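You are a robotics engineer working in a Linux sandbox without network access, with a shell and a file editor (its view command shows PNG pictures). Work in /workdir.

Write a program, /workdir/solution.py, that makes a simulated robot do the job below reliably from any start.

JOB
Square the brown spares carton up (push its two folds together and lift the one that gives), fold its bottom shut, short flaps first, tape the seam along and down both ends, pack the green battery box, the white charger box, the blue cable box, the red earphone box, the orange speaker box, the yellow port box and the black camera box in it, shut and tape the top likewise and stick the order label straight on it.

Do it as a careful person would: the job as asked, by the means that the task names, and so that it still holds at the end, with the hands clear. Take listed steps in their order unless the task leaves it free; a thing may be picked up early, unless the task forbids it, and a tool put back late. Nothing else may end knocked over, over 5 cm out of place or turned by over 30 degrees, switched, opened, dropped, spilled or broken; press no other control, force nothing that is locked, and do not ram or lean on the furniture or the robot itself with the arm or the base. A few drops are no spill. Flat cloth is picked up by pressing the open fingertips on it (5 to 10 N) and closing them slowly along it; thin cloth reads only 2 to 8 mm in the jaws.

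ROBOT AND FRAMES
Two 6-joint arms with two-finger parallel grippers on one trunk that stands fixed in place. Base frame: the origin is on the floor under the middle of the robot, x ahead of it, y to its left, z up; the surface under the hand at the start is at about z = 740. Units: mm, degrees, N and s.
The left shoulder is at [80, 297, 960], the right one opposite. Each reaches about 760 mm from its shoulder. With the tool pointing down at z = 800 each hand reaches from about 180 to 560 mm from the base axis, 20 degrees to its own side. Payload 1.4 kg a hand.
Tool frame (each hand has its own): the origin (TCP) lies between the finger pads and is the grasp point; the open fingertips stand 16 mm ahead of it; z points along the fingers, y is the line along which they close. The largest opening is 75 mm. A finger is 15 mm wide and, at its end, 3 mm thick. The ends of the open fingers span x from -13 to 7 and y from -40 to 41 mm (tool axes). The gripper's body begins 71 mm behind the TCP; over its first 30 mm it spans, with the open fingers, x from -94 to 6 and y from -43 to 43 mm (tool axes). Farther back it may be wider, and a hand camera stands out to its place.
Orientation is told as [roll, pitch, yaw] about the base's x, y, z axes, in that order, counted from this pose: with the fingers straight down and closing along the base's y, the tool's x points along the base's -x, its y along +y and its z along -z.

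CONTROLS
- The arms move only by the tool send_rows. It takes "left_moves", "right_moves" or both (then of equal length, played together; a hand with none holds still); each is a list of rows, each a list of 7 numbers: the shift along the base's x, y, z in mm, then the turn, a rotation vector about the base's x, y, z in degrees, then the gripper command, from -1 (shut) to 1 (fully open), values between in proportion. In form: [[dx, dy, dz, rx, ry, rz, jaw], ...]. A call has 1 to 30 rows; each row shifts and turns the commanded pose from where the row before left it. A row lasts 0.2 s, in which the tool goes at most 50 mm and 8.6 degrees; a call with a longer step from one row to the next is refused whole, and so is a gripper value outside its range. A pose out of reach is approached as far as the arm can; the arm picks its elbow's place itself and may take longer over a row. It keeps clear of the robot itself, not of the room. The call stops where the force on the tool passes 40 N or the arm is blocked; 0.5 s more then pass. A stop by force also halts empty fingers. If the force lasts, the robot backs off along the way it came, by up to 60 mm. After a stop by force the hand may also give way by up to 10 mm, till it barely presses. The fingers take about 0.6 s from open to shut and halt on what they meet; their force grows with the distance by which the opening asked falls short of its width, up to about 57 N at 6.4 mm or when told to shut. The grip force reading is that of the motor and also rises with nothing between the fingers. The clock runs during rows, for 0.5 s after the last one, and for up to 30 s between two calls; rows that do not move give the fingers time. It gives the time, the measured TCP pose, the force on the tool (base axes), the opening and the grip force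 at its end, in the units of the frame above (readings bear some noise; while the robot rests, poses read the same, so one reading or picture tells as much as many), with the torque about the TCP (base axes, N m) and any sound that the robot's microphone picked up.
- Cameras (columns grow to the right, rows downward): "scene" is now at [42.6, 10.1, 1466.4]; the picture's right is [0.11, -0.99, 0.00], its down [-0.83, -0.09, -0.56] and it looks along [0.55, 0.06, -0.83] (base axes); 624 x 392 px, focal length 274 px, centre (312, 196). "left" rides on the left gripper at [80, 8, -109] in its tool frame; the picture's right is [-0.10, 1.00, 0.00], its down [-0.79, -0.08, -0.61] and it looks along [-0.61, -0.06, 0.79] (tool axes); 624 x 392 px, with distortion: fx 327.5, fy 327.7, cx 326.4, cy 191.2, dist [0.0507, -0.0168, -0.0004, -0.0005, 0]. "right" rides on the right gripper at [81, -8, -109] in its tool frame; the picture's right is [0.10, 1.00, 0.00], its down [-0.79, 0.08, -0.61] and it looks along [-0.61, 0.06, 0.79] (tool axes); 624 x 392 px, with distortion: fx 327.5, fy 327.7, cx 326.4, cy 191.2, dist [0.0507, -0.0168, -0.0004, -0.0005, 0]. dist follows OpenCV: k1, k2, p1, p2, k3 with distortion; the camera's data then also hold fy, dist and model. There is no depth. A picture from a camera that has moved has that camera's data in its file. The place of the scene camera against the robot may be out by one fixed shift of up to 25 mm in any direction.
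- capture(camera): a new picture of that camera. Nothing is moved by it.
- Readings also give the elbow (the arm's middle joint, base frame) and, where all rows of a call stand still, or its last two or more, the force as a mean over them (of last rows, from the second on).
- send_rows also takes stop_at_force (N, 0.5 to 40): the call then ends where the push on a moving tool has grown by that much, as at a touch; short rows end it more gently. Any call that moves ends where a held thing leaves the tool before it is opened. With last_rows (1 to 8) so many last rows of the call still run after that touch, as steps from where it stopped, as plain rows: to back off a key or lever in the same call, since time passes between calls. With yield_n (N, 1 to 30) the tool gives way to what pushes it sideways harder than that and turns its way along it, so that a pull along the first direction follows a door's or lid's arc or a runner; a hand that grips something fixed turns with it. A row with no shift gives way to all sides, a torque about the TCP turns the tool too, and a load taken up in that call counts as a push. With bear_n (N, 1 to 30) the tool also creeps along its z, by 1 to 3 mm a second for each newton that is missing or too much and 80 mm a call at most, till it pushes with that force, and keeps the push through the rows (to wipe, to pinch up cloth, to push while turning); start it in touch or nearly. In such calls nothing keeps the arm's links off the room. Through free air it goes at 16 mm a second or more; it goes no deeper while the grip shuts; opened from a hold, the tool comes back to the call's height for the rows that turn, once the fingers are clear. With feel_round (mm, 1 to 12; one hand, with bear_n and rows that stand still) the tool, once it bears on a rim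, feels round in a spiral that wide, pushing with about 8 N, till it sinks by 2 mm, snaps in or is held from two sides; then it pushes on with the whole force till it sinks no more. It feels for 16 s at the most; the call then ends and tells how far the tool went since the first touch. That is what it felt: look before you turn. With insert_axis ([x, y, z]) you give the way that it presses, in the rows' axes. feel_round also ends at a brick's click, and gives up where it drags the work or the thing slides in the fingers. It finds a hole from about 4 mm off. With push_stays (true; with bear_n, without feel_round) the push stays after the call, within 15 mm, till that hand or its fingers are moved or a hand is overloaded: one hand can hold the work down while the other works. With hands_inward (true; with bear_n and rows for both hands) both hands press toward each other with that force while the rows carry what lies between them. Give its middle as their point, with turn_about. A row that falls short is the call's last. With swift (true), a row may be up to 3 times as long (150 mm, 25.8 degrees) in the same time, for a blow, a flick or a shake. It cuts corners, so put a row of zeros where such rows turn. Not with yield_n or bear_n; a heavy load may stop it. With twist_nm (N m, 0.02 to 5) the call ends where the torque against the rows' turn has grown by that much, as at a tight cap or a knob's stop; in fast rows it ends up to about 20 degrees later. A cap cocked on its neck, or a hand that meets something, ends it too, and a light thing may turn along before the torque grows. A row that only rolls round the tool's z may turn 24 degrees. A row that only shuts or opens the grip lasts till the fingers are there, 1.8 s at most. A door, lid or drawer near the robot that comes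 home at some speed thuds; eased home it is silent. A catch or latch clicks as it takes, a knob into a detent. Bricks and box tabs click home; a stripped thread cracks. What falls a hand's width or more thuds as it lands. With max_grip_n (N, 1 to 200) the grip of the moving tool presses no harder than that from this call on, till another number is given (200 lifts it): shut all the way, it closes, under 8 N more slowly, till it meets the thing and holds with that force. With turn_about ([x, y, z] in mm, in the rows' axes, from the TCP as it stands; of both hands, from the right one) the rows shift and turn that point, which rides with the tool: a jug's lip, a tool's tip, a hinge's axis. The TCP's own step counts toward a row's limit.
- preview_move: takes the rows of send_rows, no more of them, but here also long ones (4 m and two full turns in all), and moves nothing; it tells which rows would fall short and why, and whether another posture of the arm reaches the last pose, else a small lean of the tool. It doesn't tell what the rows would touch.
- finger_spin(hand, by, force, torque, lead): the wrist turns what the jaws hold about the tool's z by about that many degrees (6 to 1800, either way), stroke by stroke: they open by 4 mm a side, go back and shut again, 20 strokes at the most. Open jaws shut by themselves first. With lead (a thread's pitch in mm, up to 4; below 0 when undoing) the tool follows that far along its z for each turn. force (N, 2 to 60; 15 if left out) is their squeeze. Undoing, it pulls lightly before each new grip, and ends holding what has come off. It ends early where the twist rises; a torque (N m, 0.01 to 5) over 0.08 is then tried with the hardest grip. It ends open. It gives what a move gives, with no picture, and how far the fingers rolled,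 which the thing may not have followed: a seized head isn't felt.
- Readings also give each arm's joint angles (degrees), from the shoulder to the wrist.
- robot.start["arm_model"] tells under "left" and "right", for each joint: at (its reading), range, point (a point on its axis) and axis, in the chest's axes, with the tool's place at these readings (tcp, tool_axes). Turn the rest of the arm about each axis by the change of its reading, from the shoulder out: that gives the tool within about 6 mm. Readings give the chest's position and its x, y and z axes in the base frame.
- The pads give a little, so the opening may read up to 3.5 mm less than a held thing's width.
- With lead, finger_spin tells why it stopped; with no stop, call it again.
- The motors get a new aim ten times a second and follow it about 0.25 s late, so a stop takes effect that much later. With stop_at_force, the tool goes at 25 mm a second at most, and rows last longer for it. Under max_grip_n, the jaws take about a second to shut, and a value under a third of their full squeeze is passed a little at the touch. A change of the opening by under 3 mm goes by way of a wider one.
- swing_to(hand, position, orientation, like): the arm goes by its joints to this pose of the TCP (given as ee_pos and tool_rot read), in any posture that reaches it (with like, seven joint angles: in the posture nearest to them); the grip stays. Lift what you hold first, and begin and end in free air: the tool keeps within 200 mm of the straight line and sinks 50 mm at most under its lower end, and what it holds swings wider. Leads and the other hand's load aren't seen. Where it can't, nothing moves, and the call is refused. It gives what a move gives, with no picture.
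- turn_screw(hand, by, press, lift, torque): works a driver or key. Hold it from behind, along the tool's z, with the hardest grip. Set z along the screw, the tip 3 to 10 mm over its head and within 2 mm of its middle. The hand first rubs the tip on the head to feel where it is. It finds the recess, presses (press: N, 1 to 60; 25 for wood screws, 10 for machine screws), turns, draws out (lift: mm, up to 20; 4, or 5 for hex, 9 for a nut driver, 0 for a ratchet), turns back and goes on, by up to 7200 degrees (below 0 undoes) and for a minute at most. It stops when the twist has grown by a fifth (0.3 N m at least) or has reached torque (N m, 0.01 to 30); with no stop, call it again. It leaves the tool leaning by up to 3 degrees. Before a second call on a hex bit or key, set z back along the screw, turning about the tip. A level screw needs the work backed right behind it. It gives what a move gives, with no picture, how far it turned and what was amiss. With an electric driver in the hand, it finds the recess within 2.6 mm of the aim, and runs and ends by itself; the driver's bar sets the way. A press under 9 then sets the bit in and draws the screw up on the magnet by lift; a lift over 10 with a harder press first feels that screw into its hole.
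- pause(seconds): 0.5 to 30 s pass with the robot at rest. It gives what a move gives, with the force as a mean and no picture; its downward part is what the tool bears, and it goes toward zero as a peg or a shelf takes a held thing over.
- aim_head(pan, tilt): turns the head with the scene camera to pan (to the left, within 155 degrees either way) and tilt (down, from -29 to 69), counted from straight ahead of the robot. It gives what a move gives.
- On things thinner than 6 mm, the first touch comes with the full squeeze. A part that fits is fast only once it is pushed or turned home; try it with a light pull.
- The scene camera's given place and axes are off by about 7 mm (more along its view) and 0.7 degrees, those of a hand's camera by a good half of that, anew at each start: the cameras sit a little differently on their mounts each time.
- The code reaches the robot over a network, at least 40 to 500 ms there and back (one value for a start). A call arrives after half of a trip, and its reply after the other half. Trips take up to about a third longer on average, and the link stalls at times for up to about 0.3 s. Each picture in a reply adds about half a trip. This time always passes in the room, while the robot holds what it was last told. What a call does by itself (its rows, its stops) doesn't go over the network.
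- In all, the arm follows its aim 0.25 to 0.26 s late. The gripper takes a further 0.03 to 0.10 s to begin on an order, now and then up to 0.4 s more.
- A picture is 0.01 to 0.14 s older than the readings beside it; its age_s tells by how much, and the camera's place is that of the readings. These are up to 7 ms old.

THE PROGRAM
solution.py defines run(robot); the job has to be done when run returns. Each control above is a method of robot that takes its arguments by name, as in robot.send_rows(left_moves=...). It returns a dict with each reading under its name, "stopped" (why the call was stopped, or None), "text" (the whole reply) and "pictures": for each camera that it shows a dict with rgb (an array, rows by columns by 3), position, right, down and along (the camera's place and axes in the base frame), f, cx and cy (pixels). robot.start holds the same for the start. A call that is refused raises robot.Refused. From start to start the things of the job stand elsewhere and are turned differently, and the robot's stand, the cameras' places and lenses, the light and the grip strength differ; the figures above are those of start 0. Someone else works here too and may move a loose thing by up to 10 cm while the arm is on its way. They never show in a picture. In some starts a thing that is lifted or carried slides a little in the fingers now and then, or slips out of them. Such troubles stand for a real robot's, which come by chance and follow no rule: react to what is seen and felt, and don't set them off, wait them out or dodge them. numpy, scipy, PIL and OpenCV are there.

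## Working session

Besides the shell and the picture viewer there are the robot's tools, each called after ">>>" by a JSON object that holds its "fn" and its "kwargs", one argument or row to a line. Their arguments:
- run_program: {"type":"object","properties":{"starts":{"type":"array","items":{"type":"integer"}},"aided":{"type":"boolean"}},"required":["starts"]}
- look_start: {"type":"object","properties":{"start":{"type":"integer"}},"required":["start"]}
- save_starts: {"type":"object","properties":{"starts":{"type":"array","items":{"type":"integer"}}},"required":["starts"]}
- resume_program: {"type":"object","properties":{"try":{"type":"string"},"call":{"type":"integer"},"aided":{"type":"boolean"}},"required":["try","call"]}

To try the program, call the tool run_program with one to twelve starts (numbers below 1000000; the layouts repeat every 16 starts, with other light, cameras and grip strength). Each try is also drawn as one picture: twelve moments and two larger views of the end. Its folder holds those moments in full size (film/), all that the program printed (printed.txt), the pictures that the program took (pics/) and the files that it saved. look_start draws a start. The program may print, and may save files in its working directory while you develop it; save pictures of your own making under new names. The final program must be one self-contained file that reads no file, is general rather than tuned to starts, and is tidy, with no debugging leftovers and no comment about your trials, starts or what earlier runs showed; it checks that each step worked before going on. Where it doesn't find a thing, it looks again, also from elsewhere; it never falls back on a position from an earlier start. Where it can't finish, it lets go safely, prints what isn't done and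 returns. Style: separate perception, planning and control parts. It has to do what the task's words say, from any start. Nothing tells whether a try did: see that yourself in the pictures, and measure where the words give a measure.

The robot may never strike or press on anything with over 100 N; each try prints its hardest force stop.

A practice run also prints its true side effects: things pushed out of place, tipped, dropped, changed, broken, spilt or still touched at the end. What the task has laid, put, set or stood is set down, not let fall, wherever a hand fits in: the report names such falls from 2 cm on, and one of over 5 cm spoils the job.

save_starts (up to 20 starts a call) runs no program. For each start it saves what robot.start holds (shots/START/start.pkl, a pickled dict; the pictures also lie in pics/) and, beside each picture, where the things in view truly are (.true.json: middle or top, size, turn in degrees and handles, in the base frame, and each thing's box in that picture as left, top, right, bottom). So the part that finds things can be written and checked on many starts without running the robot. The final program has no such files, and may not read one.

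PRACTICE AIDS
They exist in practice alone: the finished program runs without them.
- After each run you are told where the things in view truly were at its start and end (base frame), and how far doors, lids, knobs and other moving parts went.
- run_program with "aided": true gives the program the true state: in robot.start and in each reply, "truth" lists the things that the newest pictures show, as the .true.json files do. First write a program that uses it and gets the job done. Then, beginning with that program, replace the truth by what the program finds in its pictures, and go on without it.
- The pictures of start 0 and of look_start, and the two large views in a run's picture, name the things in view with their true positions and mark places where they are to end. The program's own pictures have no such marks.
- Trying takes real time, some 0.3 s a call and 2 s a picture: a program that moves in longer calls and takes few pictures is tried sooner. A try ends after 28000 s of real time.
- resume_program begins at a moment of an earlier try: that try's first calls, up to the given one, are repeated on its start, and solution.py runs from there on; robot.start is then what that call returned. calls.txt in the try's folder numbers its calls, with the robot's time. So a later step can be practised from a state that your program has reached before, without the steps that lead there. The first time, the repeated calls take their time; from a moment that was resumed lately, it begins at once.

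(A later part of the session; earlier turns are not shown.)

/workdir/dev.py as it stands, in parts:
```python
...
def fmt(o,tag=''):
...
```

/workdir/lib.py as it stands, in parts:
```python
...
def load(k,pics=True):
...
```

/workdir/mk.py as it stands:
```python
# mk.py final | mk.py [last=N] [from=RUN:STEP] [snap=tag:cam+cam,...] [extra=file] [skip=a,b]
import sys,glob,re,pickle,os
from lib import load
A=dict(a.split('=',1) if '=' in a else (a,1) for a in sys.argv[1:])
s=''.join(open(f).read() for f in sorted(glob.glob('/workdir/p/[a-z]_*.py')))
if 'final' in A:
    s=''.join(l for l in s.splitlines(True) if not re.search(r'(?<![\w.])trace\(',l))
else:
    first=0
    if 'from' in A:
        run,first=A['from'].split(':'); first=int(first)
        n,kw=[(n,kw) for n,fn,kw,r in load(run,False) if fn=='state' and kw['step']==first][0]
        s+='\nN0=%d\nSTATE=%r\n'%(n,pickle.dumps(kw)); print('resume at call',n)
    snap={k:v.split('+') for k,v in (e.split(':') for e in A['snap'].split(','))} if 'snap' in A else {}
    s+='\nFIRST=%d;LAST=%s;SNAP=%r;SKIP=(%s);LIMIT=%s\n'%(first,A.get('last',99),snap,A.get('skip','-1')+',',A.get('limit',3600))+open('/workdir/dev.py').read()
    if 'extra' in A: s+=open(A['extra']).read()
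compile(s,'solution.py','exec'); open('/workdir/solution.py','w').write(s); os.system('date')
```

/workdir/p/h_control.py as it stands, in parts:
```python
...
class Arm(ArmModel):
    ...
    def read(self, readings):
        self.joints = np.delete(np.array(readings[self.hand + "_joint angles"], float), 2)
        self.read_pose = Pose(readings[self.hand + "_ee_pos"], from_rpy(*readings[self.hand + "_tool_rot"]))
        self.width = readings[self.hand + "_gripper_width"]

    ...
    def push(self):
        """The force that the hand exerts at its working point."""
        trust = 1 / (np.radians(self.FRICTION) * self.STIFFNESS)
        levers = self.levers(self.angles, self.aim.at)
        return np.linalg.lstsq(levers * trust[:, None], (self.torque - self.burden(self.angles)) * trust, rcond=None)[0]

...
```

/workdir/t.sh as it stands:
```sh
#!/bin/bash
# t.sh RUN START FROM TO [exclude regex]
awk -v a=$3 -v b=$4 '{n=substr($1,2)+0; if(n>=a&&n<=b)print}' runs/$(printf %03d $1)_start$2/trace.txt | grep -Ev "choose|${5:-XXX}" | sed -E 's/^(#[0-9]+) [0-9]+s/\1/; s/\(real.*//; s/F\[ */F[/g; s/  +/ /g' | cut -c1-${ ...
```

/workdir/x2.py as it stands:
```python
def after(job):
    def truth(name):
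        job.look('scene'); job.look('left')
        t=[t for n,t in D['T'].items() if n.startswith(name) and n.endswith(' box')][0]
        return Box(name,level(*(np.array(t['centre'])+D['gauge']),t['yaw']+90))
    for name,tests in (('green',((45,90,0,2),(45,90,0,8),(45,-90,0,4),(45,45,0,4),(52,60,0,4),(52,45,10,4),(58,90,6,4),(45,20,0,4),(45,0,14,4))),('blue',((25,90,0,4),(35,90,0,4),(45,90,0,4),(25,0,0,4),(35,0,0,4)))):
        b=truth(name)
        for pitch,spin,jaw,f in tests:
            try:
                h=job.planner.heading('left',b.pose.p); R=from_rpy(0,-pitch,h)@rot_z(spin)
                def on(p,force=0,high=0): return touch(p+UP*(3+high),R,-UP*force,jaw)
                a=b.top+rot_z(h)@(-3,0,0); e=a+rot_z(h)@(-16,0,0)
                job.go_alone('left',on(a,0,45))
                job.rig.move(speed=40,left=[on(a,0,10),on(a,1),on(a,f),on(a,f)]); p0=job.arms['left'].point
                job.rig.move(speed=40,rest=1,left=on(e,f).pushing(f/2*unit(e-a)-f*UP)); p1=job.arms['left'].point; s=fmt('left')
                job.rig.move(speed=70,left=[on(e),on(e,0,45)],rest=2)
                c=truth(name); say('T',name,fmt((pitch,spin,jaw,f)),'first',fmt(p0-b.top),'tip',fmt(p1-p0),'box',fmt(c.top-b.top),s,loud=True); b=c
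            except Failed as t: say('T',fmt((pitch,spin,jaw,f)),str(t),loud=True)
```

>>> {"fn": "resume_program", "kwargs": {
  "try": "051_start34",
  "call": 34,
  "aided": true
}}

```text
start 34: the program ran to its end; ended at 221 s after 84 calls; force stops 0; side effects: none; picture: runs/052_start34/film.png
truly, at the start (base frame, mm): brown spares carton middle [448.0, 99.0, 742.0], turned -99.0 degrees; green battery box middle [677.0, -11.0, 749.0], turned 13.0 degrees; brown spares carton inside top [404.0, 106.0, 828.0], turned -99.0 degrees; white charger box middle [407.0, 331.0, 757.0], turned -91.0 degrees; blue cable box middle [658.0, 340.0, 752.0], turned 179.0 degrees; red earphone box middle [370.0, 406.0, 754.0], turned 90.0 degrees; orange speaker box middle [528.0, 292.0, 753.0], turned 143.0 degrees; yellow port box middle [375.0, -242.0, 750.0], turned -109.0 degrees; black camera box middle [571.0, 376.0, 751.0], turned -139.0 degrees; order label middle [737.0, -326.0, 815.0], turned -131.0 degrees; brown spares carton back bottom flap middle [329.0, -55.0, 752.0], turned to 0.0 degrees (shut 90.0, open 0.0); brown spares carton back wall middle [422.0, -69.0, 752.0], turned to 178.0 degrees (shut 90.0, open 0.0); brown spares carton front bottom flap middle [355.0, 113.0, 742.0], turned to 0.0 degrees (shut 90.0, open 0.0); brown spares carton left bottom flap middle [364.0, 148.0, 749.0], turned to 0.0 degrees (shut 90.0, open 0.0); brown spares carton left wall middle [453.0, 134.0, 749.0], turned to 2.0 degrees (shut 90.0, open 0.0); brown spares carton back top flap middle [515.0, -83.0, 752.0], turned to 0.0 degrees (shut 90.0, open 0.0)
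truly, at the end (base frame, mm): green battery box middle [667.0, 66.0, 749.0], turned 11.0 degrees; brown spares carton inside top [404.0, 106.0, 828.0], turned -99.0 degrees; white charger box middle [407.0, 331.0, 757.0], turned -91.0 degrees; blue cable box middle [621.0, 341.0, 752.0], turned 179.0 degrees; red earphone box middle [370.0, 406.0, 754.0], turned 90.0 degrees; orange speaker box middle [528.0, 292.0, 753.0], turned 143.0 degrees; yellow port box middle [375.0, -242.0, 750.0], turned -109.0 degrees; black camera box middle [564.0, 376.0, 751.0], turned -141.0 degrees; order label middle [737.0, -326.0, 815.0], turned -131.0 degrees; brown spares carton left top flap middle [542.0, 120.0, 749.0], turned to 0.0 degrees (shut 90.0, open 0.0); brown spares carton left wall middle [453.0, 134.0, 749.0], turned to 2.0 degrees (shut 90.0, open 0.0); brown spares carton front top flap middle [540.0, 85.0, 742.0], turned to 0.0 degrees (shut 90.0, open 0.0); open hand-over box middle [610.0, 600.0, 782.0], turned 0.0 degrees; brown spares carton left bottom flap middle [364.0, 148.0, 749.0], turned to 0.0 degrees (shut 90.0, open 0.0); brown spares carton front bottom flap middle [355.0, 113.0, 742.0], turned to 0.0 degrees (shut 90.0, open 0.0); red tape gun middle [499.0, -308.0, 769.0], turned 5.0 degrees
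truly, parts that move: brown spares carton back bottom flap turns from 90 (shut) to 0 (open) degrees: 0 at the start, 0 to 0 on the way, 0 at the end; brown spares carton back wall turns from 90 (shut) to 0 (open) degrees: 178 at the start, 178 to 178 on the way, 178 at the end; brown spares carton front bottom flap turns from 90 (shut) to 0 (open) degrees: 0 at the start, 0 to 0 on the way, 0 at the end; brown spares carton left bottom flap turns from 90 (shut) to 0 (open) degrees: 0 at the start, 0 to 0 on the way, 0 at the end; brown spares carton left wall turns from 90 (shut) to 0 (open) degrees: 2 at the start, 2 to 2 on the way, 2 at the end; brown spares carton back top flap turns from 90 (shut) to 0 (open) degrees: 0 at the start, 0 to 0 on the way, 0 at the end; brown spares carton left top flap turns from 90 (shut) to 0 (open) degrees: 0 at the start, 0 to 0 on the way, 0 at the end; brown spares carton front top flap turns from 90 (shut) to 0 (open) degrees: 0 at the start, 0 to 0 on the way, 0 at the end
#42 88s T green (45 90 0 2) first [-5,5,0] tip [-19,10,-14] box [3,71,0] L(miss[-6,6,-17] F[-2.3  0.6 -0.2] w0.0)
#44 94s !! stopped in row 10 (left hand): the arm was blocked (hand on something outside); the commanded pose is now the measured one
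#44 94s T (45 90 0 8) stopped in row 10 (left hand): the arm was blocked (hand on something outside); the commanded pose is now the measured one
#50 107s T green (45 -90 0 4) first [-4,-1,2] tip [-13,3,2] box [1,0,0] L(miss[1,-4,1] F[-3.2  1.7 -4.5] w0.0)
#56 120s T green (45 45 0 4) first [-6,5,4] tip [-7,4,3] box [-3,1,0] L(miss[5,2,4] F[-2.9  0.6 -4. ] w0.0)
#62 129s T green (52 60 0 4) first [-3,3,5] tip [-11,7,2] box [0,0,0] L(miss[3,4,4] F[-2.6  0.3 -4.4] w0.0)
#68 138s T green (52 45 10 4) first [-1,-2,10] tip [-12,6,2] box [0,0,0] L(miss[5,-3,9] F[-4.9  1.7 -2.5] w9.7)
#74 148s T green (58 90 6 4) first [-3,5,5] tip [-10,4,3] box [-12,6,0] L(miss[5,2,5] F[-3.9  0.8 -3.8] w5.3)
#80 159s T green (45 20 0 4) first [-5,-2,6] tip [-9,3,3] box [1,-1,0] L(miss[3,-5,6] F[-3.1  1.4 -3.6] w0.1)
#86 169s T green (45 0 14 4) first [-5,-1,7] tip [-12,4,2] box [0,0,0] L(miss[1,-4,6] F[-2.8  1.4 -4.5] w13.9)
#94 181s T blue (25 90 0 4) first [-8,3,0] tip [-11,0,1] box [-12,1,0] L(miss[0,5,-2] F[-3.  -1.1 -2.5] w0.0)
#100 190s T blue (35 90 0 4) first [-9,5,-1] tip [-8,-1,3] box [-11,1,0] L(miss[2,6,-1] F[-3.9 -1.5 -1.9] w0.0)
#106 199s T blue (45 90 0 4) first [-7,5,0] tip [-11,-1,2] box [-11,-1,0] L(miss[1,6,0] F[-3.4 -1.3 -3.2] w0.0)
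#112 210s T blue (25 0 0 4) first [-6,-2,2] tip [-17,0,-1] box [-1,0,0] L(miss[-3,0,-2] F[-3.  -0.3 -3. ] w0.0)
#118 220s T blue (35 0 0 4) first [-5,0,4] tip [-6,0,4] box [-2,0,0] L(miss[8,2,5] F[-4.5 -0.6 -3.1] w0.0)
#118 220s end real 94 cpu 1
```

```bash
cd /workdir && python3 - <<'EOF'
s=open('x2.py').read()
a=s.index("(('green'"); b=s.index(":\n        b=truth")
s=s[:a]+"(('green',((45,90,0,4),(45,90,0,4),(45,90,0,3),(45,90,0,6),(45,-90,0,6),(52,90,0,4),(58,90,0,4),(66,90,0,4),(58,-90,0,4),(58,-90,6,4))),('blue',((35,-90,0,4),(35,80,0,4),(35,100,0,4),(35,0,0,7))),('white',((0,0,0,4),(0,0,0,8),(15,0,0,8),(15,90,0,4))))"+s[b:]
s=s.replace("; s=fmt('left')","; s=str(job.arms['left'].push())")
open('x2.py','w').write(s)
EOF
python3 mk.py from=51_34:2 last=1 extra=x2.py limit=900
```

```text
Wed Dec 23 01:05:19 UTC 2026
resume at call 34
```

>>> {"fn": "resume_program", "kwargs": {
  "try": "051_start34",
  "call": 34,
  "aided": true
}}

```text
start 34: the program ran to its end; ended at 271 s after 114 calls; force stops 0; side effects: none; picture: runs/053_start34/film.png
truly, at the start (base frame, mm): brown spares carton middle [448.0, 99.0, 742.0], turned -99.0 degrees; green battery box middle [677.0, -11.0, 749.0], turned 13.0 degrees; brown spares carton inside top [404.0, 106.0, 828.0], turned -99.0 degrees; white charger box middle [407.0, 331.0, 757.0], turned -91.0 degrees; blue cable box middle [658.0, 340.0, 752.0], turned 179.0 degrees; red earphone box middle [370.0, 406.0, 754.0], turned 90.0 degrees; orange speaker box middle [528.0, 292.0, 753.0], turned 143.0 degrees; yellow port box middle [375.0, -242.0, 750.0], turned -109.0 degrees; black camera box middle [571.0, 376.0, 751.0], turned -139.0 degrees; order label middle [737.0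, -326.0, 815.0], turned -131.0 degrees; brown spares carton back bottom flap middle [329.0, -55.0, 752.0], turned to 0.0 degrees (shut 90.0, open 0.0); brown spares carton back wall middle [422.0, -69.0, 752.0], turned to 178.0 degrees (shut 90.0, open 0.0); brown spares carton front bottom flap middle [355.0, 113.0, 742.0], turned to 0.0 degrees (shut 90.0, open 0.0); brown spares carton left bottom flap middle [364.0, 148.0, 749.0], turned to 0.0 degrees (shut 90.0, open 0.0); brown spares carton left wall middle [453.0, 134.0, 749.0], turned to 2.0 degrees (shut 90.0, open 0.0); brown spares carton back top flap middle [515.0, -83.0, 752.0], turned to 0.0 degrees (shut 90.0, open 0.0)
truly, at the end (base frame, mm): brown spares carton middle [443.0, 99.0, 742.0], turned -97.0 degrees; green battery box middle [615.0, 86.0, 749.0], turned 8.0 degrees; brown spares carton inside top [399.0, 105.0, 828.0], turned -97.0 degrees; white charger box middle [332.0, 323.0, 757.0], turned -91.0 degrees; blue cable box middle [619.0, 339.0, 752.0], turned 178.0 degrees; red earphone box middle [370.0, 406.0, 754.0], turned 90.0 degrees; orange speaker box middle [528.0, 292.0, 753.0], turned 143.0 degrees; yellow port box middle [375.0, -242.0, 750.0], turned -109.0 degrees; black camera box middle [555.0, 377.0, 751.0], turned -144.0 degrees; order label middle [737.0, -326.0, 815.0], turned -131.0 degrees; brown spares carton left bottom flap middle [358.0, 146.0, 749.0], turned to 0.0 degrees (shut 90.0, open 0.0); brown spares carton front bottom flap middle [350.0, 111.0, 742.0], turned to 0.0 degrees (shut 90.0, open 0.0); brown spares carton left wall middle [447.0, 134.0, 749.0], turned to 2.0 degrees (shut 90.0, open 0.0); brown spares carton left top flap middle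 [537.0, 123.0, 749.0], turned to 0.0 degrees (shut 90.0, open 0.0); brown spares carton front top flap middle [536.0, 87.0, 742.0], turned to 0.0 degrees (shut 90.0, open 0.0); brown spares carton back bottom flap middle [328.0, -57.0, 752.0], turned to 0.0 degrees (shut 90.0, open 0.0)
truly, parts that move: brown spares carton back bottom flap turns from 90 (shut) to 0 (open) degrees: 0 at the start, 0 to 0 on the way, 0 at the end; brown spares carton back wall turns from 90 (shut) to 0 (open) degrees: 178 at the start, 178 to 178 on the way, 178 at the end; brown spares carton front bottom flap turns from 90 (shut) to 0 (open) degrees: 0 at the start, 0 to 0 on the way, 0 at the end; brown spares carton left bottom flap turns from 90 (shut) to 0 (open) degrees: 0 at the start, 0 to 0 on the way, 0 at the end; brown spares carton left wall turns from 90 (shut) to 0 (open) degrees: 2 at the start, 2 to 2 on the way, 2 at the end; brown spares carton back top flap turns from 90 (shut) to 0 (open) degrees: 0 at the start, 0 to 0 on the way, 0 at the end; brown spares carton right bottom flap turns from 90 (shut) to 0 (open) degrees: -0 at the start, -0 to -0 on the way, -0 at the end; brown spares carton right wall turns from 90 (shut) to 0 (open) degrees: 2 at the start, 2 to 2 on the way, 2 at the end
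#42 88s T green (45 90 0 4) first [-12,9,-16] tip [-11,6,2] box [3,71,0] [-3.   0.9 -2.4]
#48 97s T green (45 90 0 4) first [-6,7,2] tip [-10,5,1] box [-10,5,0] [-2.8  0.4 -4. ]
#54 106s T green (45 90 0 3) first [-6,7,1] tip [-9,4,2] box [-6,3,0] [-2.2  0.1 -3.2]
#60 115s T green (45 90 0 6) first [-3,7,2] tip [-13,5,2] box [-14,7,0] [-3.5  0.6 -6.2]
#66 129s T green (45 -90 0 6) first [-5,-1,1] tip [-13,4,2] box [-16,4,0] [-2.5  1.2 -6.3]
#72 143s T green (52 90 0 4) first [-4,3,2] tip [-14,7,2] box [0,0,0] [ 0.6 -0.2 -6.3]
#78 152s T green (58 90 0 4) first [-5,3,2] tip [-13,6,2] box [0,0,0] [-0.1 -0.  -6. ]
#84 161s T green (66 90 0 4) first [-4,2,4] tip [-15,7,1] box [-4,3,0] [ 1.6 -0.3 -6.3]
#90 175s T green (58 -90 0 4) first [-5,-1,2] tip [-14,3,2] box [-1,0,0] [-2.2  1.5 -4.2]
#96 184s T green (58 -90 6 4) first [-5,-3,5] tip [-14,6,2] box [-14,4,0] [-0.4  0.3 -5.8]
#104 195s T blue (35 -90 0 4) first [-8,3,0] tip [-10,-1,2] box [-11,-1,0] [-3.9 -0.6 -2.4]
#110 209s T blue (35 80 0 4) first [-8,2,1] tip [-12,0,2] box [-14,0,0] [-2.5 -0.6 -4.1]
#116 218s T blue (35 100 0 4) first [-8,3,0] tip [-13,-1,1] box [-15,0,0] [-1.7 -0.5 -4.6]
#122 230s T blue (35 0 0 7) first [-6,-3,4] tip [-51,-4,-25] box [1,0,0] [-1.4  0.1 -5.7]
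#130 240s T white (0 0 0 4) first [-4,-3,0] tip [-19,-2,0] box [-19,-2,0] [-1.9  0.1 -1.7]
#136 249s T white (0 0 0 8) first [-6,-3,0] tip [-23,-2,0] box [-25,-2,0] [-3.5 -0.1 -4.8]
#142 258s T white (15 0 0 8) first [-7,-3,2] tip [-16,-1,0] box [-17,-2,0] [-4.3 -0.2 -6.7]
#148 269s T white (15 90 0 4) first [-9,2,0] tip [-14,-2,1] box [-14,-2,0] [-2.1 -0.5 -4.2]
#148 269s end real 114 cpu 1
```

```bash
cd /workdir
W=170 ./t.sh 51 38 33 34; W=170 ./t.sh 51 38 178 256 'took|put|carton 1'; echo; W=170 ./t.sh 51 36 236 250 'carton 1'; grep -h " packed " runs/051_*/trace.txt | cut -d' ' -f3- | cut -c1-60 | paste - - -
```

```text
#33 label 0.73 0.87 [637,-330,815]/-33(e-3,3,0/0)
#34 boxes (0.84 gre411,319(e-3,-2,0/-1)) (0.81 whi285,287(e-2,-1,0/1)) (0.86 blu565,245(e-5,-2,0/0)) (0.87 red251,396(e-2,-4,0/1)) (0.79 ora529,348(e-4,-3,0/0)) (0.87 yel
#34 work [420,19,740] -27 31
#34 parking [380,-318,769] 92 4
#34 == 2 clear the place of work 
#34 == 3 square the carton up 
#34 squaring (-10) (-42 18) [-12,0,0] 7
#183 packed (0.92 gre387,-100(e1,-4,0/0)) [79,27,-88]
#183 == 11 pack the blue box 
#186 box (0.89 blu570,248(e0,1,0/0))
#197 packed (0.85 blu319,-95(e2,-4,0/1)) [75,-40,-86]
#197 == 12 pack the yellow box 
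#197 shifting yel260,-278(e1,0,0/-1)
#199 box (0.82 yel258,-277(e-2,1,0/0))
#209 box (0.90 yel491,-402(e-4,-1,0/2))
#211 box (0.87 yel490,-400(e-6,1,0/1))
#222 packed (0.70 yel328,53(e2,5,0/1)) [-75,-33,-88]
#222 == 13 pack the red box 
#224 box (0.91 red250,400(e-3,0,0/0))
#235 packed (0.77 red400,-14(e5,2,-2/90)) [-7,40,-87]
#235 == 14 pack the white box 
#237 box (0.92 whi285,288(e-1,0,0/0))
#248 packed (0.76 whi329,-23(e1,-4,-2/0)) [2,-31,-84]
#248 == 15 pack the black box 
#250 box (0.69 bla395,420(e3,9,0/-90))
#252 box (0.67 bla389,416(e-3,5,0/0))
#254 box (0.68 bla394,417(e1,6,0/82))
#256 box (0.66 bla390,417(e-3,6,0/-1))
#256 failed the black box is never where it was seen

#237 packed (0.91 gre394,-100(e2,-1,0/0)) [78,30,-88]
#237 == 11 pack the blue box 
#240 box (0.74 blu526,230(e-7,-1,0/0))
#243 !! left hand out of reach, approached as far as the arm can: row 1 (row 1: the arm can't take that pose from this posture; short by 0.0 mm and 3.0 degrees)
#243 failed the left hand fell short of its way
packed (0.91 gre394,-100(e2,-1,0/0)) [78,30,-88]	packed (0.18 blu391,-110(e-100,-343,12/54)) [88,27,-80]	packed (0.83 blu329,-103(e2,-3,0/0)) [82,-35,-86]
packed (0.82 yel334,50(e1,1,0/0)) [-72,-31,-88]	packed (0.86 red402,-23(e3,0,0/1)) [1,37,-87]	packed (0.78 whi337,-30(e1,-2,-2/0)) [9,-27,-84]
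packed (0.34 bla397,-24(e2,-3,0/-2)) [2,33,-62]	packed (0.61 bla401,-28(e6,-8,-18/1)) [7,40,-80]	packed (0.53 ora306,9(e-26,31,-2/-1)) [-30,-56,-54]
packed (0.92 gre387,-100(e1,-4,0/0)) [79,27,-88]	packed (0.85 blu319,-95(e2,-4,0/1)) [75,-40,-86]	packed (0.70 yel328,53(e2,5,0/1)) [-75,-33,-88]
packed (0.77 red400,-14(e5,2,-2/90)) [-7,40,-87]	packed (0.76 whi329,-23(e1,-4,-2/0)) [2,-31,-84]	packed (0.91 gre399,-98(e2,-3,0/0)) [76,28,-88]
packed (0.82 blu330,-99(e2,-4,0/0)) [78,-40,-86]	packed (0.77 yel343,52(e1,4,0/0)) [-74,-30,-88]	packed (0.79 red404,-24(e3,-1,0/1)) [2,32,-87]
packed (0.80 whi339,-25(e2,-1,0/0)) [3,-32,-84]	packed (0.68 bla402,-22(e2,-1,0/-1)) [-1,31,-62]	packed (0.59 ora345,-5(e7,19,0/6)) [-17,-26,-54]
```

```bash
cd /workdir && cat p/e_find.py
```

```text
# ======================================================================================================
# Perception: finding the things, and calibration
# ======================================================================================================

def settle(cameras, likeness, model, pose):
    """Refine where a thing lies on its level.  Returns the pose and how well its outline fits."""
    x, quality = fit(cameras, likeness, lambda x: model(pose.moved(*x)), (15, 15, 10))
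    return pose.moved(*x), quality


def table_tint(camera):
    """The table's colour: the commonest pale one in front of the robot."""
    colours = camera.colours_at(grid((350, 700), (-480, 350), TABLE, 80))
    colours = colours[(np.abs(colours[:, 0] - colours[:, 1] - 0.15) < 0.2) & (colours[:, 2] > np.median(colours[:, 2]) - 0.4)]
    near = np.abs(colours[::20, None, :2] - colours[:, :2]).max(-1) < 0.025
    return np.median(colours[near[near.sum(1).argmax()]], axis=0)


def tint_round(camera, ground):
    """The table's colour, as it shows round the flat carton."""
    band = ground(grid((-180, 180), (-340, 170), 0, 80))
    return np.median(camera.without(flat_parts(ground)).colours_at(band), axis=0)


def card_tint(cameras, ground):
    """What the table's colour must be for one camera, judged by its pictures of the flat carton."""
    patch = ground(grid((-100, 100), (-250, 80), 10))
    return np.median(np.vstack([camera.colours_at(patch) for camera in cameras]), axis=0) - CARD_COLOUR


def flat_parts(ground):
    return Carton.lying(ground, Carton.FLAT).parts()


def find_flat_carton(camera):
    """The frame under the long wall on which the flat carton lies, or None."""
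    score, ground = search(camera, like_card(camera), flat_parts, level(450, 0, TABLE), 280, range(-40, 41, 4), 6)
    ground, quality = settle([camera], like_card, flat_parts, ground)
    return ground if score > 0.5 and quality > 0.5 else None


def find_carton(cameras, guesses, reach):
    """The opened carton, which is looked for in the first picture and fitted to all of them; or None."""
    maps = [like_card(camera) for camera in cameras]

    def searched(guess):
        parts = [guess.pose.inv()(part) for part in guess.parts()]
        score, pose = search(cameras[0], maps[0], lambda pose: [pose(part) for part in parts], guess.pose, reach, range(-30, 31, 6), 6)
        return score, guess.at(pose)

    def card_covered(carton):
        return sum((camera.silhouette(carton.parts()) * camera.free * (3 * seen - 2)).sum() for camera, seen in zip(cameras, maps))
    likely = sorted(map(searched, guesses), key=lambda found: -found[0])[:3]
    quality, carton = max((fit_carton(cameras, guess) for _, guess in likely), key=lambda found: card_covered(found[1]))
    trace("carton", len(cameras), likely[0][0], quality, carton)
    return carton if quality > 0.35 else None


def fit_carton(cameras, carton):
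    """Refine the carton's place, its corner and the flaps that stand up.  Returns how well it fits, and the carton."""
    standing, upper = carton.stands, carton.flaps[carton.upper]

    def varied(x):
        other = Carton(carton.pose.moved(*x[:3]), max(carton.corner + x[3], Carton.FLAT), carton.flaps)
        rise = Carton.WIDE / 2 * (sin(other.corner) - sin(carton.corner))
        return other.folded(*(upper + x[4:] * (upper < 60))) if standing else other.at(other.pose.shifted(UP * rise))
    x, quality = fit(cameras, like_card, lambda x: varied(x).parts(), (15, 15, 8, 10, 4, 4, 4, 4)[:8 if standing else 4], (14, 10, 7, 4, 3))
    return quality, varied(x)


def find_table(camera, ground):
    def parts(table):
        return [World.top(table).corners]
    seen = np.maximum(cv2.medianBlur(like_table(camera), 5), camera.silhouette(flat_parts(ground)))
    _, table = search(camera, np.maximum(seen, 0.3), parts, level(*ground.p + (130, -90, 0)), 150, [0], 10)
    x, _ = fit([camera], like_table, lambda x: parts(table.moved(*x)), (30, 30, 1), (20, 12, 8, 4, 3))
    return table.moved(*x)


def find_board(camera, table):
    """The foot of the leaflet's board.  Only what shows against the table tells it from the wall."""
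    def parts(board):
        return [World.leaflet(board, 110).corners]
    paper = like_paper(camera) * camera.silhouette([World.top(table).corners])
    seen = np.maximum(paper, np.minimum(filled(camera, paper, 130), like_card(camera)))
    _, board = search(camera, seen, parts, table.moved(60, 0, 0), 160, range(-21, 22, 3), 6)
    x, _ = fit([camera], lambda _: seen, lambda x: parts(board.moved(*x)), (40, 15, 5), (24, 12, 6, 3))
    return board.moved(*x)


def find_gun(cameras, near, reach, turns):
    score, gun = max((search(camera, like_gun(camera), Gun.parts, near, reach, turns, 4) for camera in cameras), key=lambda found: found[0])
    gun, quality = settle(cameras, like_gun, Gun.parts, gun)
    trace("gun", len(cameras), score, quality, gun)
    return gun if score > 0.25 and quality > 0.4 else None


def find_label(camera, near, reach, turns):
    score, label = search(camera, like_paper(camera), Label.parts, near, reach, turns, 3)
    label, quality = settle([camera], like_paper, Label.parts, label)
    trace("label", score, quality, label)
    return label if score > 0.45 and quality > 0.4 else None


def find_box(camera, box, reach):
    """A box that lies within reach of where it is thought to be.  Returns a score (1 at best) and the box in its place."""
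    def parts(pose):
        return [box.at(pose).corners]
    seen, pose = like_box(camera, box.name), box.pose
    if reach > 40:
        pose = search(camera, seen, parts, pose, reach, range(0, 180, 30), 4)[1]
    score, pose = search(camera, seen, parts, Pose(pose.p, box.pose.R), 10 if reach > 40 else reach, range(-90, 90, 5), 1.5)
    x, _ = fit([camera], lambda _: seen, lambda x: parts(pose.moved(*x)), (3, 3, 4), (4, 3, 2))
    return score, box.at(pose.moved(*x))


def find_boxes(camera, world, names):
    """Those of the named boxes that show on the table."""
    known = [World.leaflet(world.board).corners, Label.feeder(world.feeder).corners, *Label.parts(world.feeder), *world.carton.parts(),
             *Gun.parts(world.gun), Gun.blocks(world.gun)[2].corners]
    camera = camera.without(known)
    camera.free *= camera.silhouette(World.tiles(world.table), 1)
    found = [find_box(camera, Box(name, world.table.shifted(UP * Box.SIZES[name][2] / 2)), 500) for name in names]
    trace("boxes", *found)
    return {box.name: box for score, box in found if score > 0.5}


def find_packed(camera, lid, box):
    """A box that lies anywhere on its level in the open carton, whose walls tint the light; or None."""
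    inside = span(lid, (-Carton.LONG / 2, Carton.LONG / 2), (-Carton.WIDE / 2, Carton.WIDE / 2), (-Carton.HIGH, -40))
    camera.free *= camera.silhouette([inside.corners])
    camera.tint = np.median(camera.raw_colour[camera.free > 0], axis=0) - CARD_COLOUR
    score, box = find_box(camera, box, 200)
    trace("packed", (score, box), lid.inv()(box.pose.p))
    return box if score > 0.4 else None


def tape_share(camera, lid, start, end):
    """How much of a line in the lid's frame shows tape, which is redder than the card beside it, or else glossy."""
    points = np.linspace(start, end, 40) + np.outer((-52, -44, -6, 0, 6, 44, 52), (0, 1, 0))[:, None]
    colours = sample(camera.colour, camera.project(lid(points)))
    red, blue, bright = (colours[2:5].mean(0) - colours[[0, 1, 5, 6]].mean(0)).T
    return (red + 0.3 * np.abs(blue) + 0.15 * np.maximum(bright, 0) > 0.045).mean()


def fingertip_pixels(cameras, expected):
    """Where the fingertips show in a hand's pictures: the tops of what stays dark in all of them."""
    bright = np.sort([camera.raw_colour[..., 2] for camera in cameras], axis=0)[-2:].mean(0)
    tips = []
    for u, v in expected.round().astype(int):
        patch = np.exp(cv2.resize(bright[v - 30:v + 40, u - 35:u + 35], None, fx=4, fy=4, interpolation=cv2.INTER_CUBIC))
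        dark = patch < (np.percentile(patch, 2) + np.median(patch[:60])) / 2
        _, labels, stats, _ = cv2.connectedComponentsWithStats(dark.astype(np.uint8))
        finger = 1 + stats[1:, cv2.CC_STAT_AREA].argmax()
        top = stats[finger, cv2.CC_STAT_TOP]
        middle = np.nonzero(labels[top:top + 12] == finger)[1].mean() + 0.5
        tips.append((u - 35.5 + middle / 4, v - 30.5 + top / 4))
    return np.array(tips)


class Calibration:
    """Works out the errors of both arms and all cameras from pictures of the flat carton and the table.

    shots holds for each hand its pictures, each with place(errors), which tells where it was taken from.
    """

    SPREAD = np.r_[30, 30, 3, 30, 30, 1, 10, 10, 12, 0.5, 0.5, 0.5, Errors.SPREAD, Errors.SPREAD]
    SLOTS = {"left": slice(12, 27), "right": slice(27, 42)}
    TIP_WEIGHT = 60

    def __init__(self, scene, shots, ground, table):
        self.cameras = [scene] + [shot for hand in HANDS for shot in shots[hand]]
        self.first = ground, table, scene.pose
        self.shots = shots
        self.tips = {hand: fingertip_pixels(shots[hand], shots[hand][0].fingertips(Errors())) for hand in HANDS}
        self.x = np.zeros(len(self.SPREAD))
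        self.quality = self.solve()

    def unpack(self, x):
        """The flat carton's frame, the table's, the scene camera's, and the errors of each arm."""
        ground, table, scene = self.first
        return (ground.moved(*x[:3]), table.moved(*x[3:6]), scene @ Pose(x[6:9], from_rotvec(x[9:12])),
                {hand: Errors(x[slot]) for hand, slot in self.SLOTS.items()})

    def layout(self, x):
        ground, table, scene, errors = self.unpack(x)
        carton = Carton.lying(ground, Carton.FLAT)
        places = [scene] + [shot.place(errors[hand]) for hand in HANDS for shot in self.shots[hand]]
        return {"carton": carton.parts(), "creases": carton.creases(), "table": [World.top(table).corners]}, places, errors

    def solve(self):
        maps = [like_card(camera) for camera in self.cameras]
        for reach in (50, 35, 22, 14, 8, 5, 4):
            models, places, _ = self.layout(self.x)
            outlines = []
            for index, camera in enumerate(self.cameras):
                camera.pose = places[index]
                outlines.append((index, "carton", Outline(camera, maps[index], models["carton"], reach if index else 4)))
                if index == 0:
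                    outlines.append((index, "table", Outline(camera, like_table(camera), models["table"], min(reach, 6))))
                elif reach < 10:
                    outlines.append((index, "creases", Creases(camera, maps[index], models["creases"], reach)))
            self.x = refine(partial(self.misses, outlines), self.x, self.SPREAD, max(reach / 5, 1.5))
        return (np.abs(self.misses(outlines, self.x)) < 2).mean()

    def misses(self, outlines, x):
        models, places, errors = self.layout(x)
        corners = {name: np.vstack(parts) for name, parts in models.items()}
        tips = [(self.shots[hand][0].fingertips(errors[hand]) - self.tips[hand]).ravel() / 2 for hand in HANDS]
        return np.concatenate([outline.misses(corners[name], places[index]) for index, name, outline in outlines] + tips * self.TIP_WEIGHT)


class HandShot(Camera):
    """A picture from a hand's camera, with the posture in which it was taken."""

    def __init__(self, picture, hand, mount, lead, jaw):
        super().__init__(picture)
        self.hand, self.mount, self.jaw = hand, mount, jaw
        tool = self.pose @ mount.inv()
        motors = Kinematics(hand).inverse(tool)
        if motors is None:
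            raise Failed(f"the {hand} arm is stretched too far to tell its posture")
        self.joints = motors - slack(motors, lead)
        self.free = 1 - self.silhouette([tool(finger_corners(jaw, side)) for side in (-1, 1)], 18)
        self.free[315:] = 0

    def place(self, errors):
        return Kinematics(self.hand, errors).forward(self.joints) @ self.mount @ errors.slip

    def fingertips(self, errors):
        return self.project(np.array([(5, side * (self.jaw / 2 + 2.4), 16) for side in (-1, 1)]), self.mount @ errors.slip)
```

```bash
cd /workdir && sed -n 1,175p p/d_see.py; cat off.py | cut -c1-200; cat coll.py sv.py | cut -c1-220
```

```text
# ======================================================================================================
# Perception: pictures, and fitting models to them
# ======================================================================================================

class Camera:
    """A picture with its lens and its place (x right, y down, z along the view)."""

    def __init__(self, picture):
        self.rgb = picture["rgb"].astype(np.float32)
        self.K = np.array([[picture["f"], 0, picture["cx"] - 0.5], [0, picture.get("fy", picture["f"]), picture["cy"] - 0.5], [0, 0, 1]])
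        self.dist = np.array(picture.get("dist", np.zeros(5)), float)
        self.pose = Pose(picture["position"], axes_along(picture["along"], picture["right"]))
        self.tint = np.zeros(3)
        self.free = np.ones(self.rgb.shape[:2], np.float32)

    @cached_property
    def raw_colour(self):
        r, g, b = np.log(cv2.GaussianBlur(self.rgb, (0, 0), 0.7) + 3).transpose(2, 0, 1)
        return np.dstack([r - g, b - g, (r + g + b) / 3])

    @property
    def colour(self):
        """Redness, blueness and brightness of each pixel, as logarithms, counted from the table's."""
        return self.raw_colour - self.tint.astype(np.float32)

    def ideal(self, points, pose=None):
        """Points as a pinhole of focal length one would show them."""
        local = (pose or self.pose).inv()(points)
        return local[..., :2] / np.maximum(local[..., 2:], 1.0)

    def project(self, points, pose=None):
        xy = self.ideal(points, pose)
        r2 = np.minimum((xy ** 2).sum(-1, keepdims=True), 2.5)
        slant = self.dist[[3, 2]]
        xy = xy * (1 + self.dist[0] * r2 + self.dist[1] * r2 ** 2 + 2 * (xy @ slant)[..., None]) + r2 * slant
        return xy * self.K[[0, 1], [0, 1]] + self.K[:2, 2]

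    def cast(self, points, height):
        """Where the lines of sight through points meet a level plane."""
        rays = points - self.pose.p
        return self.pose.p + rays * (height - self.pose.p[2]) / np.minimum(rays[..., 2:], -1.0)

    def silhouette(self, parts, rim=0):
        """A mask of what convex parts in front of the camera take up, with a rim of so many pixels."""
        mask = np.zeros_like(self.free)
        for part in parts:
            if self.pose.inv()(part)[:, 2].min() > 20:
                hull = cv2.convexHull(np.clip(self.project(part), -3000, 3000).round().astype(np.int32))
                cv2.fillConvexPoly(mask, hull, 1)
                cv2.polylines(mask, [hull], True, 1, 2 * rim + 1)
        return mask

    def without(self, parts, rim=2):
        """The same picture, with what convex parts hide left out."""
        camera = copy.copy(self)
        camera.free = self.free * (1 - self.silhouette(parts, rim))
        return camera

    def colours_at(self, points):
        """The unbalanced colours of those of a grid of points that are in view."""
        pixels = self.project(points)
        return sample(self.raw_colour, pixels)[sample(self.free, pixels) > 0.9]


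def sample(image, pixels):
    pixels = pixels.astype(np.float32)
    return cv2.remap(image, pixels[..., 0], pixels[..., 1], cv2.INTER_LINEAR)


def ramp(values, zero, one):
    return np.clip((values - zero) / (one - zero), 0, 1)


def grid(x, y, z, count=30):
    return np.dstack(np.meshgrid(np.linspace(*x, count), np.linspace(*y, count), [z]))


# Each of the following tells, from 0 to 1, how much each pixel of a picture looks like something.

CARD_COLOUR = vec(0.16, -0.18, -0.3)
HUES = {"red": 7, "blue": 122, "green": 200, "yellow": 275, "orange": 306}
TAPE_HUE = 310


def filled(camera, image, width):
    """With gaps closed that are narrower than so many mm at the table's distance."""
    size = 2 * int(np.clip(width * camera.K[0, 0] / (camera.pose.p[2] - TABLE) / 2, 1, 50)) + 1
    return cv2.morphologyEx(image, cv2.MORPH_CLOSE, np.ones((size, size), np.uint8))


def like_card(camera):
    red, blue, _ = cv2.split(camera.colour)
    return ramp(red - blue, 0.1, 0.27) * ramp(red + 0.35 * blue, 0.0, 0.05) * ramp(blue + 0.3 * red, 0.0, -0.05)


def like_table(camera):
    red, blue, bright = cv2.split(camera.colour)
    return ramp(np.abs(red + 0.15 * blue), 0.04, 0.015) * ramp(np.abs(blue + 0.02), 0.1, 0.06) * ramp(bright, -0.9, -0.6)


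def like_paper(camera):
    red, blue, bright = cv2.split(camera.colour)
    return filled(camera, ramp(np.abs(red), 0.12, 0.07) * ramp(blue, 0.035, 0.085) * ramp(bright, -0.65, -0.35), 30)


def like_hue(camera, hue):
    red, blue, _ = cv2.split(camera.colour)
    along, across = red * cos(hue) + blue * sin(hue), blue * cos(hue) - red * sin(hue)
    weakest = 0.3 if 260 < hue < 330 else 0.14
    return ramp(along, weakest, weakest + 0.16) * ramp(np.abs(across) - 0.2 * along, 0.09, 0.03)


def like_gun(camera):
    return filled(camera, np.maximum(like_hue(camera, 0), like_hue(camera, TAPE_HUE)), 12)


def like_box(camera, name):
    if name == "white":
        return like_paper(camera)
    if name in HUES:
        return filled(camera, like_hue(camera, HUES[name]), 25)
    red, blue, bright = cv2.split(camera.colour)
    dark = ramp(np.minimum(filled(camera, bright, 80), 0.1) - bright, 0.25, 0.55)
    return filled(camera, dark * ramp(np.abs(red), 0.14, 0.09) * ramp(np.abs(blue), 0.4, 0.25), 25)


def search(camera, likeness, model, pose, reach, turns, step):
    """Slide and turn a model until its outline best covers what looks like it.

    model(pose) gives convex parts.  Returns the score (1 at best) and the pose.
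    """
    height = pose.p[2]
    outlines = [[camera.cast(part, height)[:, :2] - pose.p[:2] for part in model(pose.moved(0, 0, turn))] for turn in turns]
    rim = 4
    half = int(max(np.abs(part).max() for parts in outlines for part in parts) / step) + rim + 1
    slide = int(reach / step)
    line = np.arange(-half - slide, half + slide + 1) * step
    pixels = camera.project(pose.p + np.dstack([*np.meshgrid(line, line), np.zeros((len(line),) * 2)]))
    evidence = sample((2 * likeness - 1) * camera.free, pixels)
    best = (-np.inf, pose)
    for turn, parts in zip(turns, outlines):
        inside = np.zeros((2 * half + 1,) * 2, np.uint8)
        for part in parts:
            cv2.fillConvexPoly(inside, cv2.convexHull(np.int32((part / step + half) * 16)), 1, shift=4)
        around = cv2.dilate(inside, cv2.getStructuringElement(cv2.MORPH_ELLIPSE, (2 * rim + 1,) * 2)) - inside
        template = 0.7 * inside / inside.sum() - 0.3 * around / around.sum()
        _, score, _, at = cv2.minMaxLoc(cv2.matchTemplate(evidence, template.astype(np.float32), cv2.TM_CCORR))
        if score > best[0]:
            best = (score, pose.moved((at[0] - slide) * step, (at[1] - slide) * step, turn))
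    return best


class Outline:
    """Points along a model's outline in one picture, each paired with the nearest matching border there."""

    def __init__(self, camera, likeness, parts, reach):
        self.camera = camera
        corners = np.vstack(parts)
        ends, share = self.rim_points(camera, parts)
        points = corners[ends[:, 0]] + share[:, None] * (corners[ends[:, 1]] - corners[ends[:, 0]])
        pixels = camera.project(points)
        along = unit(camera.project(points + 0.01 * (corners[ends[:, 1]] - corners[ends[:, 0]])) - pixels)
        normals = along[:, ::-1] * (1, -1)
        shift, shown, found = self.borders(camera, likeness, pixels, normals, reach)
        self.shown = shown.sum()
        self.ends, self.share, self.normals = ends[found], share[found, None], normals[found]
        self.targets = (pixels + normals * shift[:, None])[found]

    @staticmethod
    def rim_points(camera, parts):
        """Pairs of corners, and shares of the way between them, that lie on the outline of all parts together."""
        flat = camera.ideal(np.vstack(parts)) * camera.K[0, 0]
        firsts = np.cumsum([0] + [len(part) for part in parts])
        hulls = [a + cv2.convexHull(flat[a:b].astype(np.float32), returnPoints=False)[:, 0] for a, b in zip(firsts, firsts[1:])]
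        edges = np.vstack([np.c_[hull, np.roll(hull, -1)] for hull in hulls])
# offline access to logged runs: cams(run) -> {call: Camera(.name,.truth)}, states(run) -> {step:(call,job)}
from plib import *
import plib
FIRST=0;LAST=99;SNAP={};SKIP=();LIMIT=1e9
_s=open('/workdir/dev.py').read().replace('def trace(','def trace_dev(').replace('Worker.look=look','')
exec(_s,plib.__dict__)
from plib import *
def cams(run):
    out={}
    for n,fn,kw,r in load(run):
        if fn=='capture': last=r
        elif fn=='camera':
            c=Camera(last['pictures'][kw['name']]); c.pose=thaw(kw['pose']); c.tint=kw['tint']; c.free=cv2.imdecode(kw['free'],0).astype(np.float32); c.name=kw['name']
            c.truth={t['name'].replace('brown spares ',''):t for t in last.get('truth') or []}; out[n]=c
    return out
def states(run):
    out={}
    for n,fn,kw,r in load(run,False):
        if fn=='state': j=revive(kw['job'],None); j.gauge=kw['gauge']; j.call=n; out[kw['step']]=j
    return out
def wall(cam,lid,end,sc=3):
    Y,Z=np.meshgrid(np.arange(-95,95,1/sc)*end,np.arange(10,-115,-1/sc))
    im=sample(cam.rgb,cam.project(lid(np.dstack([np.full_like(Y,end*123.5),Y,Z])))); im=np.ascontiguousarray((255*(im/255)**.7).astype(np.uint8))
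    for z in range(0,-105,-10): r=(10-z)*sc; cv2.line(im,(60*sc,r),(65*sc,r),(0,255,255),1); cv2.putText(im,str(-z),(50*sc,r+4),0,.4,(0,0,255),1)
    cv2.line(im,(95*sc,0),(95*sc,20),(0,255,255),1)
    return im
def lidview(cam,lid,sc=2):
    X,Y=np.meshgrid(np.arange(-140,140,1/sc),np.arange(95,-95,-1/sc))
    im=sample(cam.rgb,cam.project(lid(np.dstack([X,Y,0*X])))); return np.ascontiguousarray((255*(im/255)**.7).astype(np.uint8))
# collect survey scene pictures and hand views of boxes from runs into cache/
import os,sys,re
from off import *
os.makedirs('cache',exist_ok=True)
for d in sorted(glob.glob('runs/*')):
    m=re.match(r'runs/(\d+)_start(\d+)',d)
    if not m or int(m[1])<35: continue
    k='%d_%s'%(int(m[1]),m[2]); f='cache/%s.pkl'%k
    if os.path.exists(f) or not os.path.exists(d+'/trace.txt'): continue
    tr=open(d+'/trace.txt').read(); C=cams(k); S=states(k); out={'scene':[], 'box':[]}
    def pack(c): return dict(rgb=np.uint8(c.rgb),K=c.K,dist=c.dist,pose=freeze(c.pose),tint=c.tint,free=np.uint8(c.free),truth=c.truth,name=c.name)
    g=S[max(S)].gauge if S else np.zeros(3)
    if '== 0' in tr and C: out['scene'].append(pack(C[min(C)]))
    for n,name,x,y in re.findall(r'#(\d+) \d+s box \([-\d.]+ (\D\D\D)(-?\d+),(-?\d+)',tr):
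        if int(n) in C: out['box'].append((int(n),[b for b in Box.SIZES if b.startswith(name)][0],pack(C[int(n)])))
    out['gauge']=g; pickle.dump(out,open(f,'wb'))
import sys
from off import *
def unpack(d):
    c=object.__new__(Camera); c.__dict__.update(d); c.rgb=np.float32(c.rgb); c.free=np.float32(c.free); c.pose=thaw(d['pose']); return c
def survey(i,c):
    T=c.truth; c.tint=t0=table_tint(c); g=find_flat_carton(c)
    if g is None: return print(i,'no carton')
    c.tint=tint_round(c,g); w=World(); w.carton=Carton.lying(g,2.2); w.table=find_table(c,g); w.board=find_board(c,w.table)
    off=g.p-T['carton']['centre'] if T else np.zeros(3); off[2]=0
    def err(P,n,per,dy): 
        if P is None: return 'NONE'
        if n not in T: return '?' if T else ''
        e=P.p-off-T[n]['centre']; a=wrap(P.yaw-T[n]['yaw']-dy,per)
        return '' if np.hypot(*e[:2])<18 and abs(a)<14 else '%d,%d/%d'%(*e[:2],a)
    w.gun=find_gun([c.without(w.carton.parts())],w.table@Pose((-100,-250,Gun.LYING)),260,range(-40,131,8))
    w.feeder=find_label(c.without([World.leaflet(w.board).corners]),w.table@level(100,-300,75,-40),160,range(-60,61,5))
    out={'gun':err(w.gun,'red tape gun',360,0),'label':err(w.feeder,'order label',180,90)}
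    if w.gun is not None and w.feeder is not None:
        B=find_boxes(c,w,Box.SIZES)
        for n in Box.SIZES:
            k=[k for k in T if k.startswith(n) and k.endswith('box')]
            vis=k and sample(c.free,c.project(np.array([[T[k[0]]['centre']]],float)))[0,0]>0.5
            out[n]=err(B[n].pose,k[0] if k else '',180,90) if n in B else 'NONE' if vis else 'hid'
    print(i,'dt',(100*(c.tint-t0)).round(),'t-g',(w.table.p-w.gun.p)[:2].round() if w.gun else '','bd',w.table.inv()(w.board.p)[:2].round(),' '.join(k+':'+v for k,v in out.items() if v),flush=True)
    return w
def cached(pat='*'):
    for f in sorted(glob.glob('cache/%s.pkl'%pat)): yield f[6:-4],pickle.load(open(f,'rb'))
if __name__=='__main__':
    for k,o in cached(sys.argv[2] if len(sys.argv)>2 else '*'):
        if sys.argv[1]=='scene':
            for d in o['scene']: survey(k,unpack(d))
        else:
            line=[]
            for n,name,d in o['box']:
                c=unpack(d); t=[t for q,t in c.truth.items() if q.startswith(name) and q.endswith('box')]
                if not t: continue
                P=level(*(t[0]['centre']+o['gauge']),t[0]['yaw']+90); s,b=find_box(c,Box(name,P.moved(6,-5,10)),30)
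                e=b.pose.p-P.p; a=wrap(b.pose.yaw-P.yaw,180)
                line.append('%d:%s %.2f %d,%d/%d'%(n,name[:3],s,*e[:2],a) if s<.6 or np.hypot(*e[:2])>7 or abs(a)>5 else '.')
            if line: print(k,' '.join(line),flush=True)
```

```bash
cd /workdir && cat > a1.py <<'EOF'
from lib import *
import cv2,numpy as np
ims=[]
for run,calls in (('51_38',(250,252)),('51_36',(240,323,345,356))):
    L=[(n,r) for n,fn,kw,r in load(run) if fn=='capture']
    for c in calls:
        n,r=min(L,key=lambda e:abs(e[0]-c)); im=list(r['pictures'].values())[0]['rgb'].copy(); cv2.putText(im,'%s %d'%(run,n),(5,20),0,.6,(255,0,0),2); ims.append(im)
cv2.imwrite('pics/o.png',np.vstack([np.hstack(ims[i:i+2]) for i in (0,2,4)])[...,::-1])
EOF
python3 a1.py; grep -n " packed " runs/051_start36/trace.txt | cut -c1-70 | tail -3
```

```text
178:#323 810s packed (0.34 bla397,-24(e2,-3,0/-2)) [2,33,-62]
183:#333 825s packed (0.61 bla401,-28(e6,-8,-18/1)) [7,40,-80]
191:#348 861s packed (0.53 ora306,9(e-26,31,-2/-1)) [-30,-56,-54]
```

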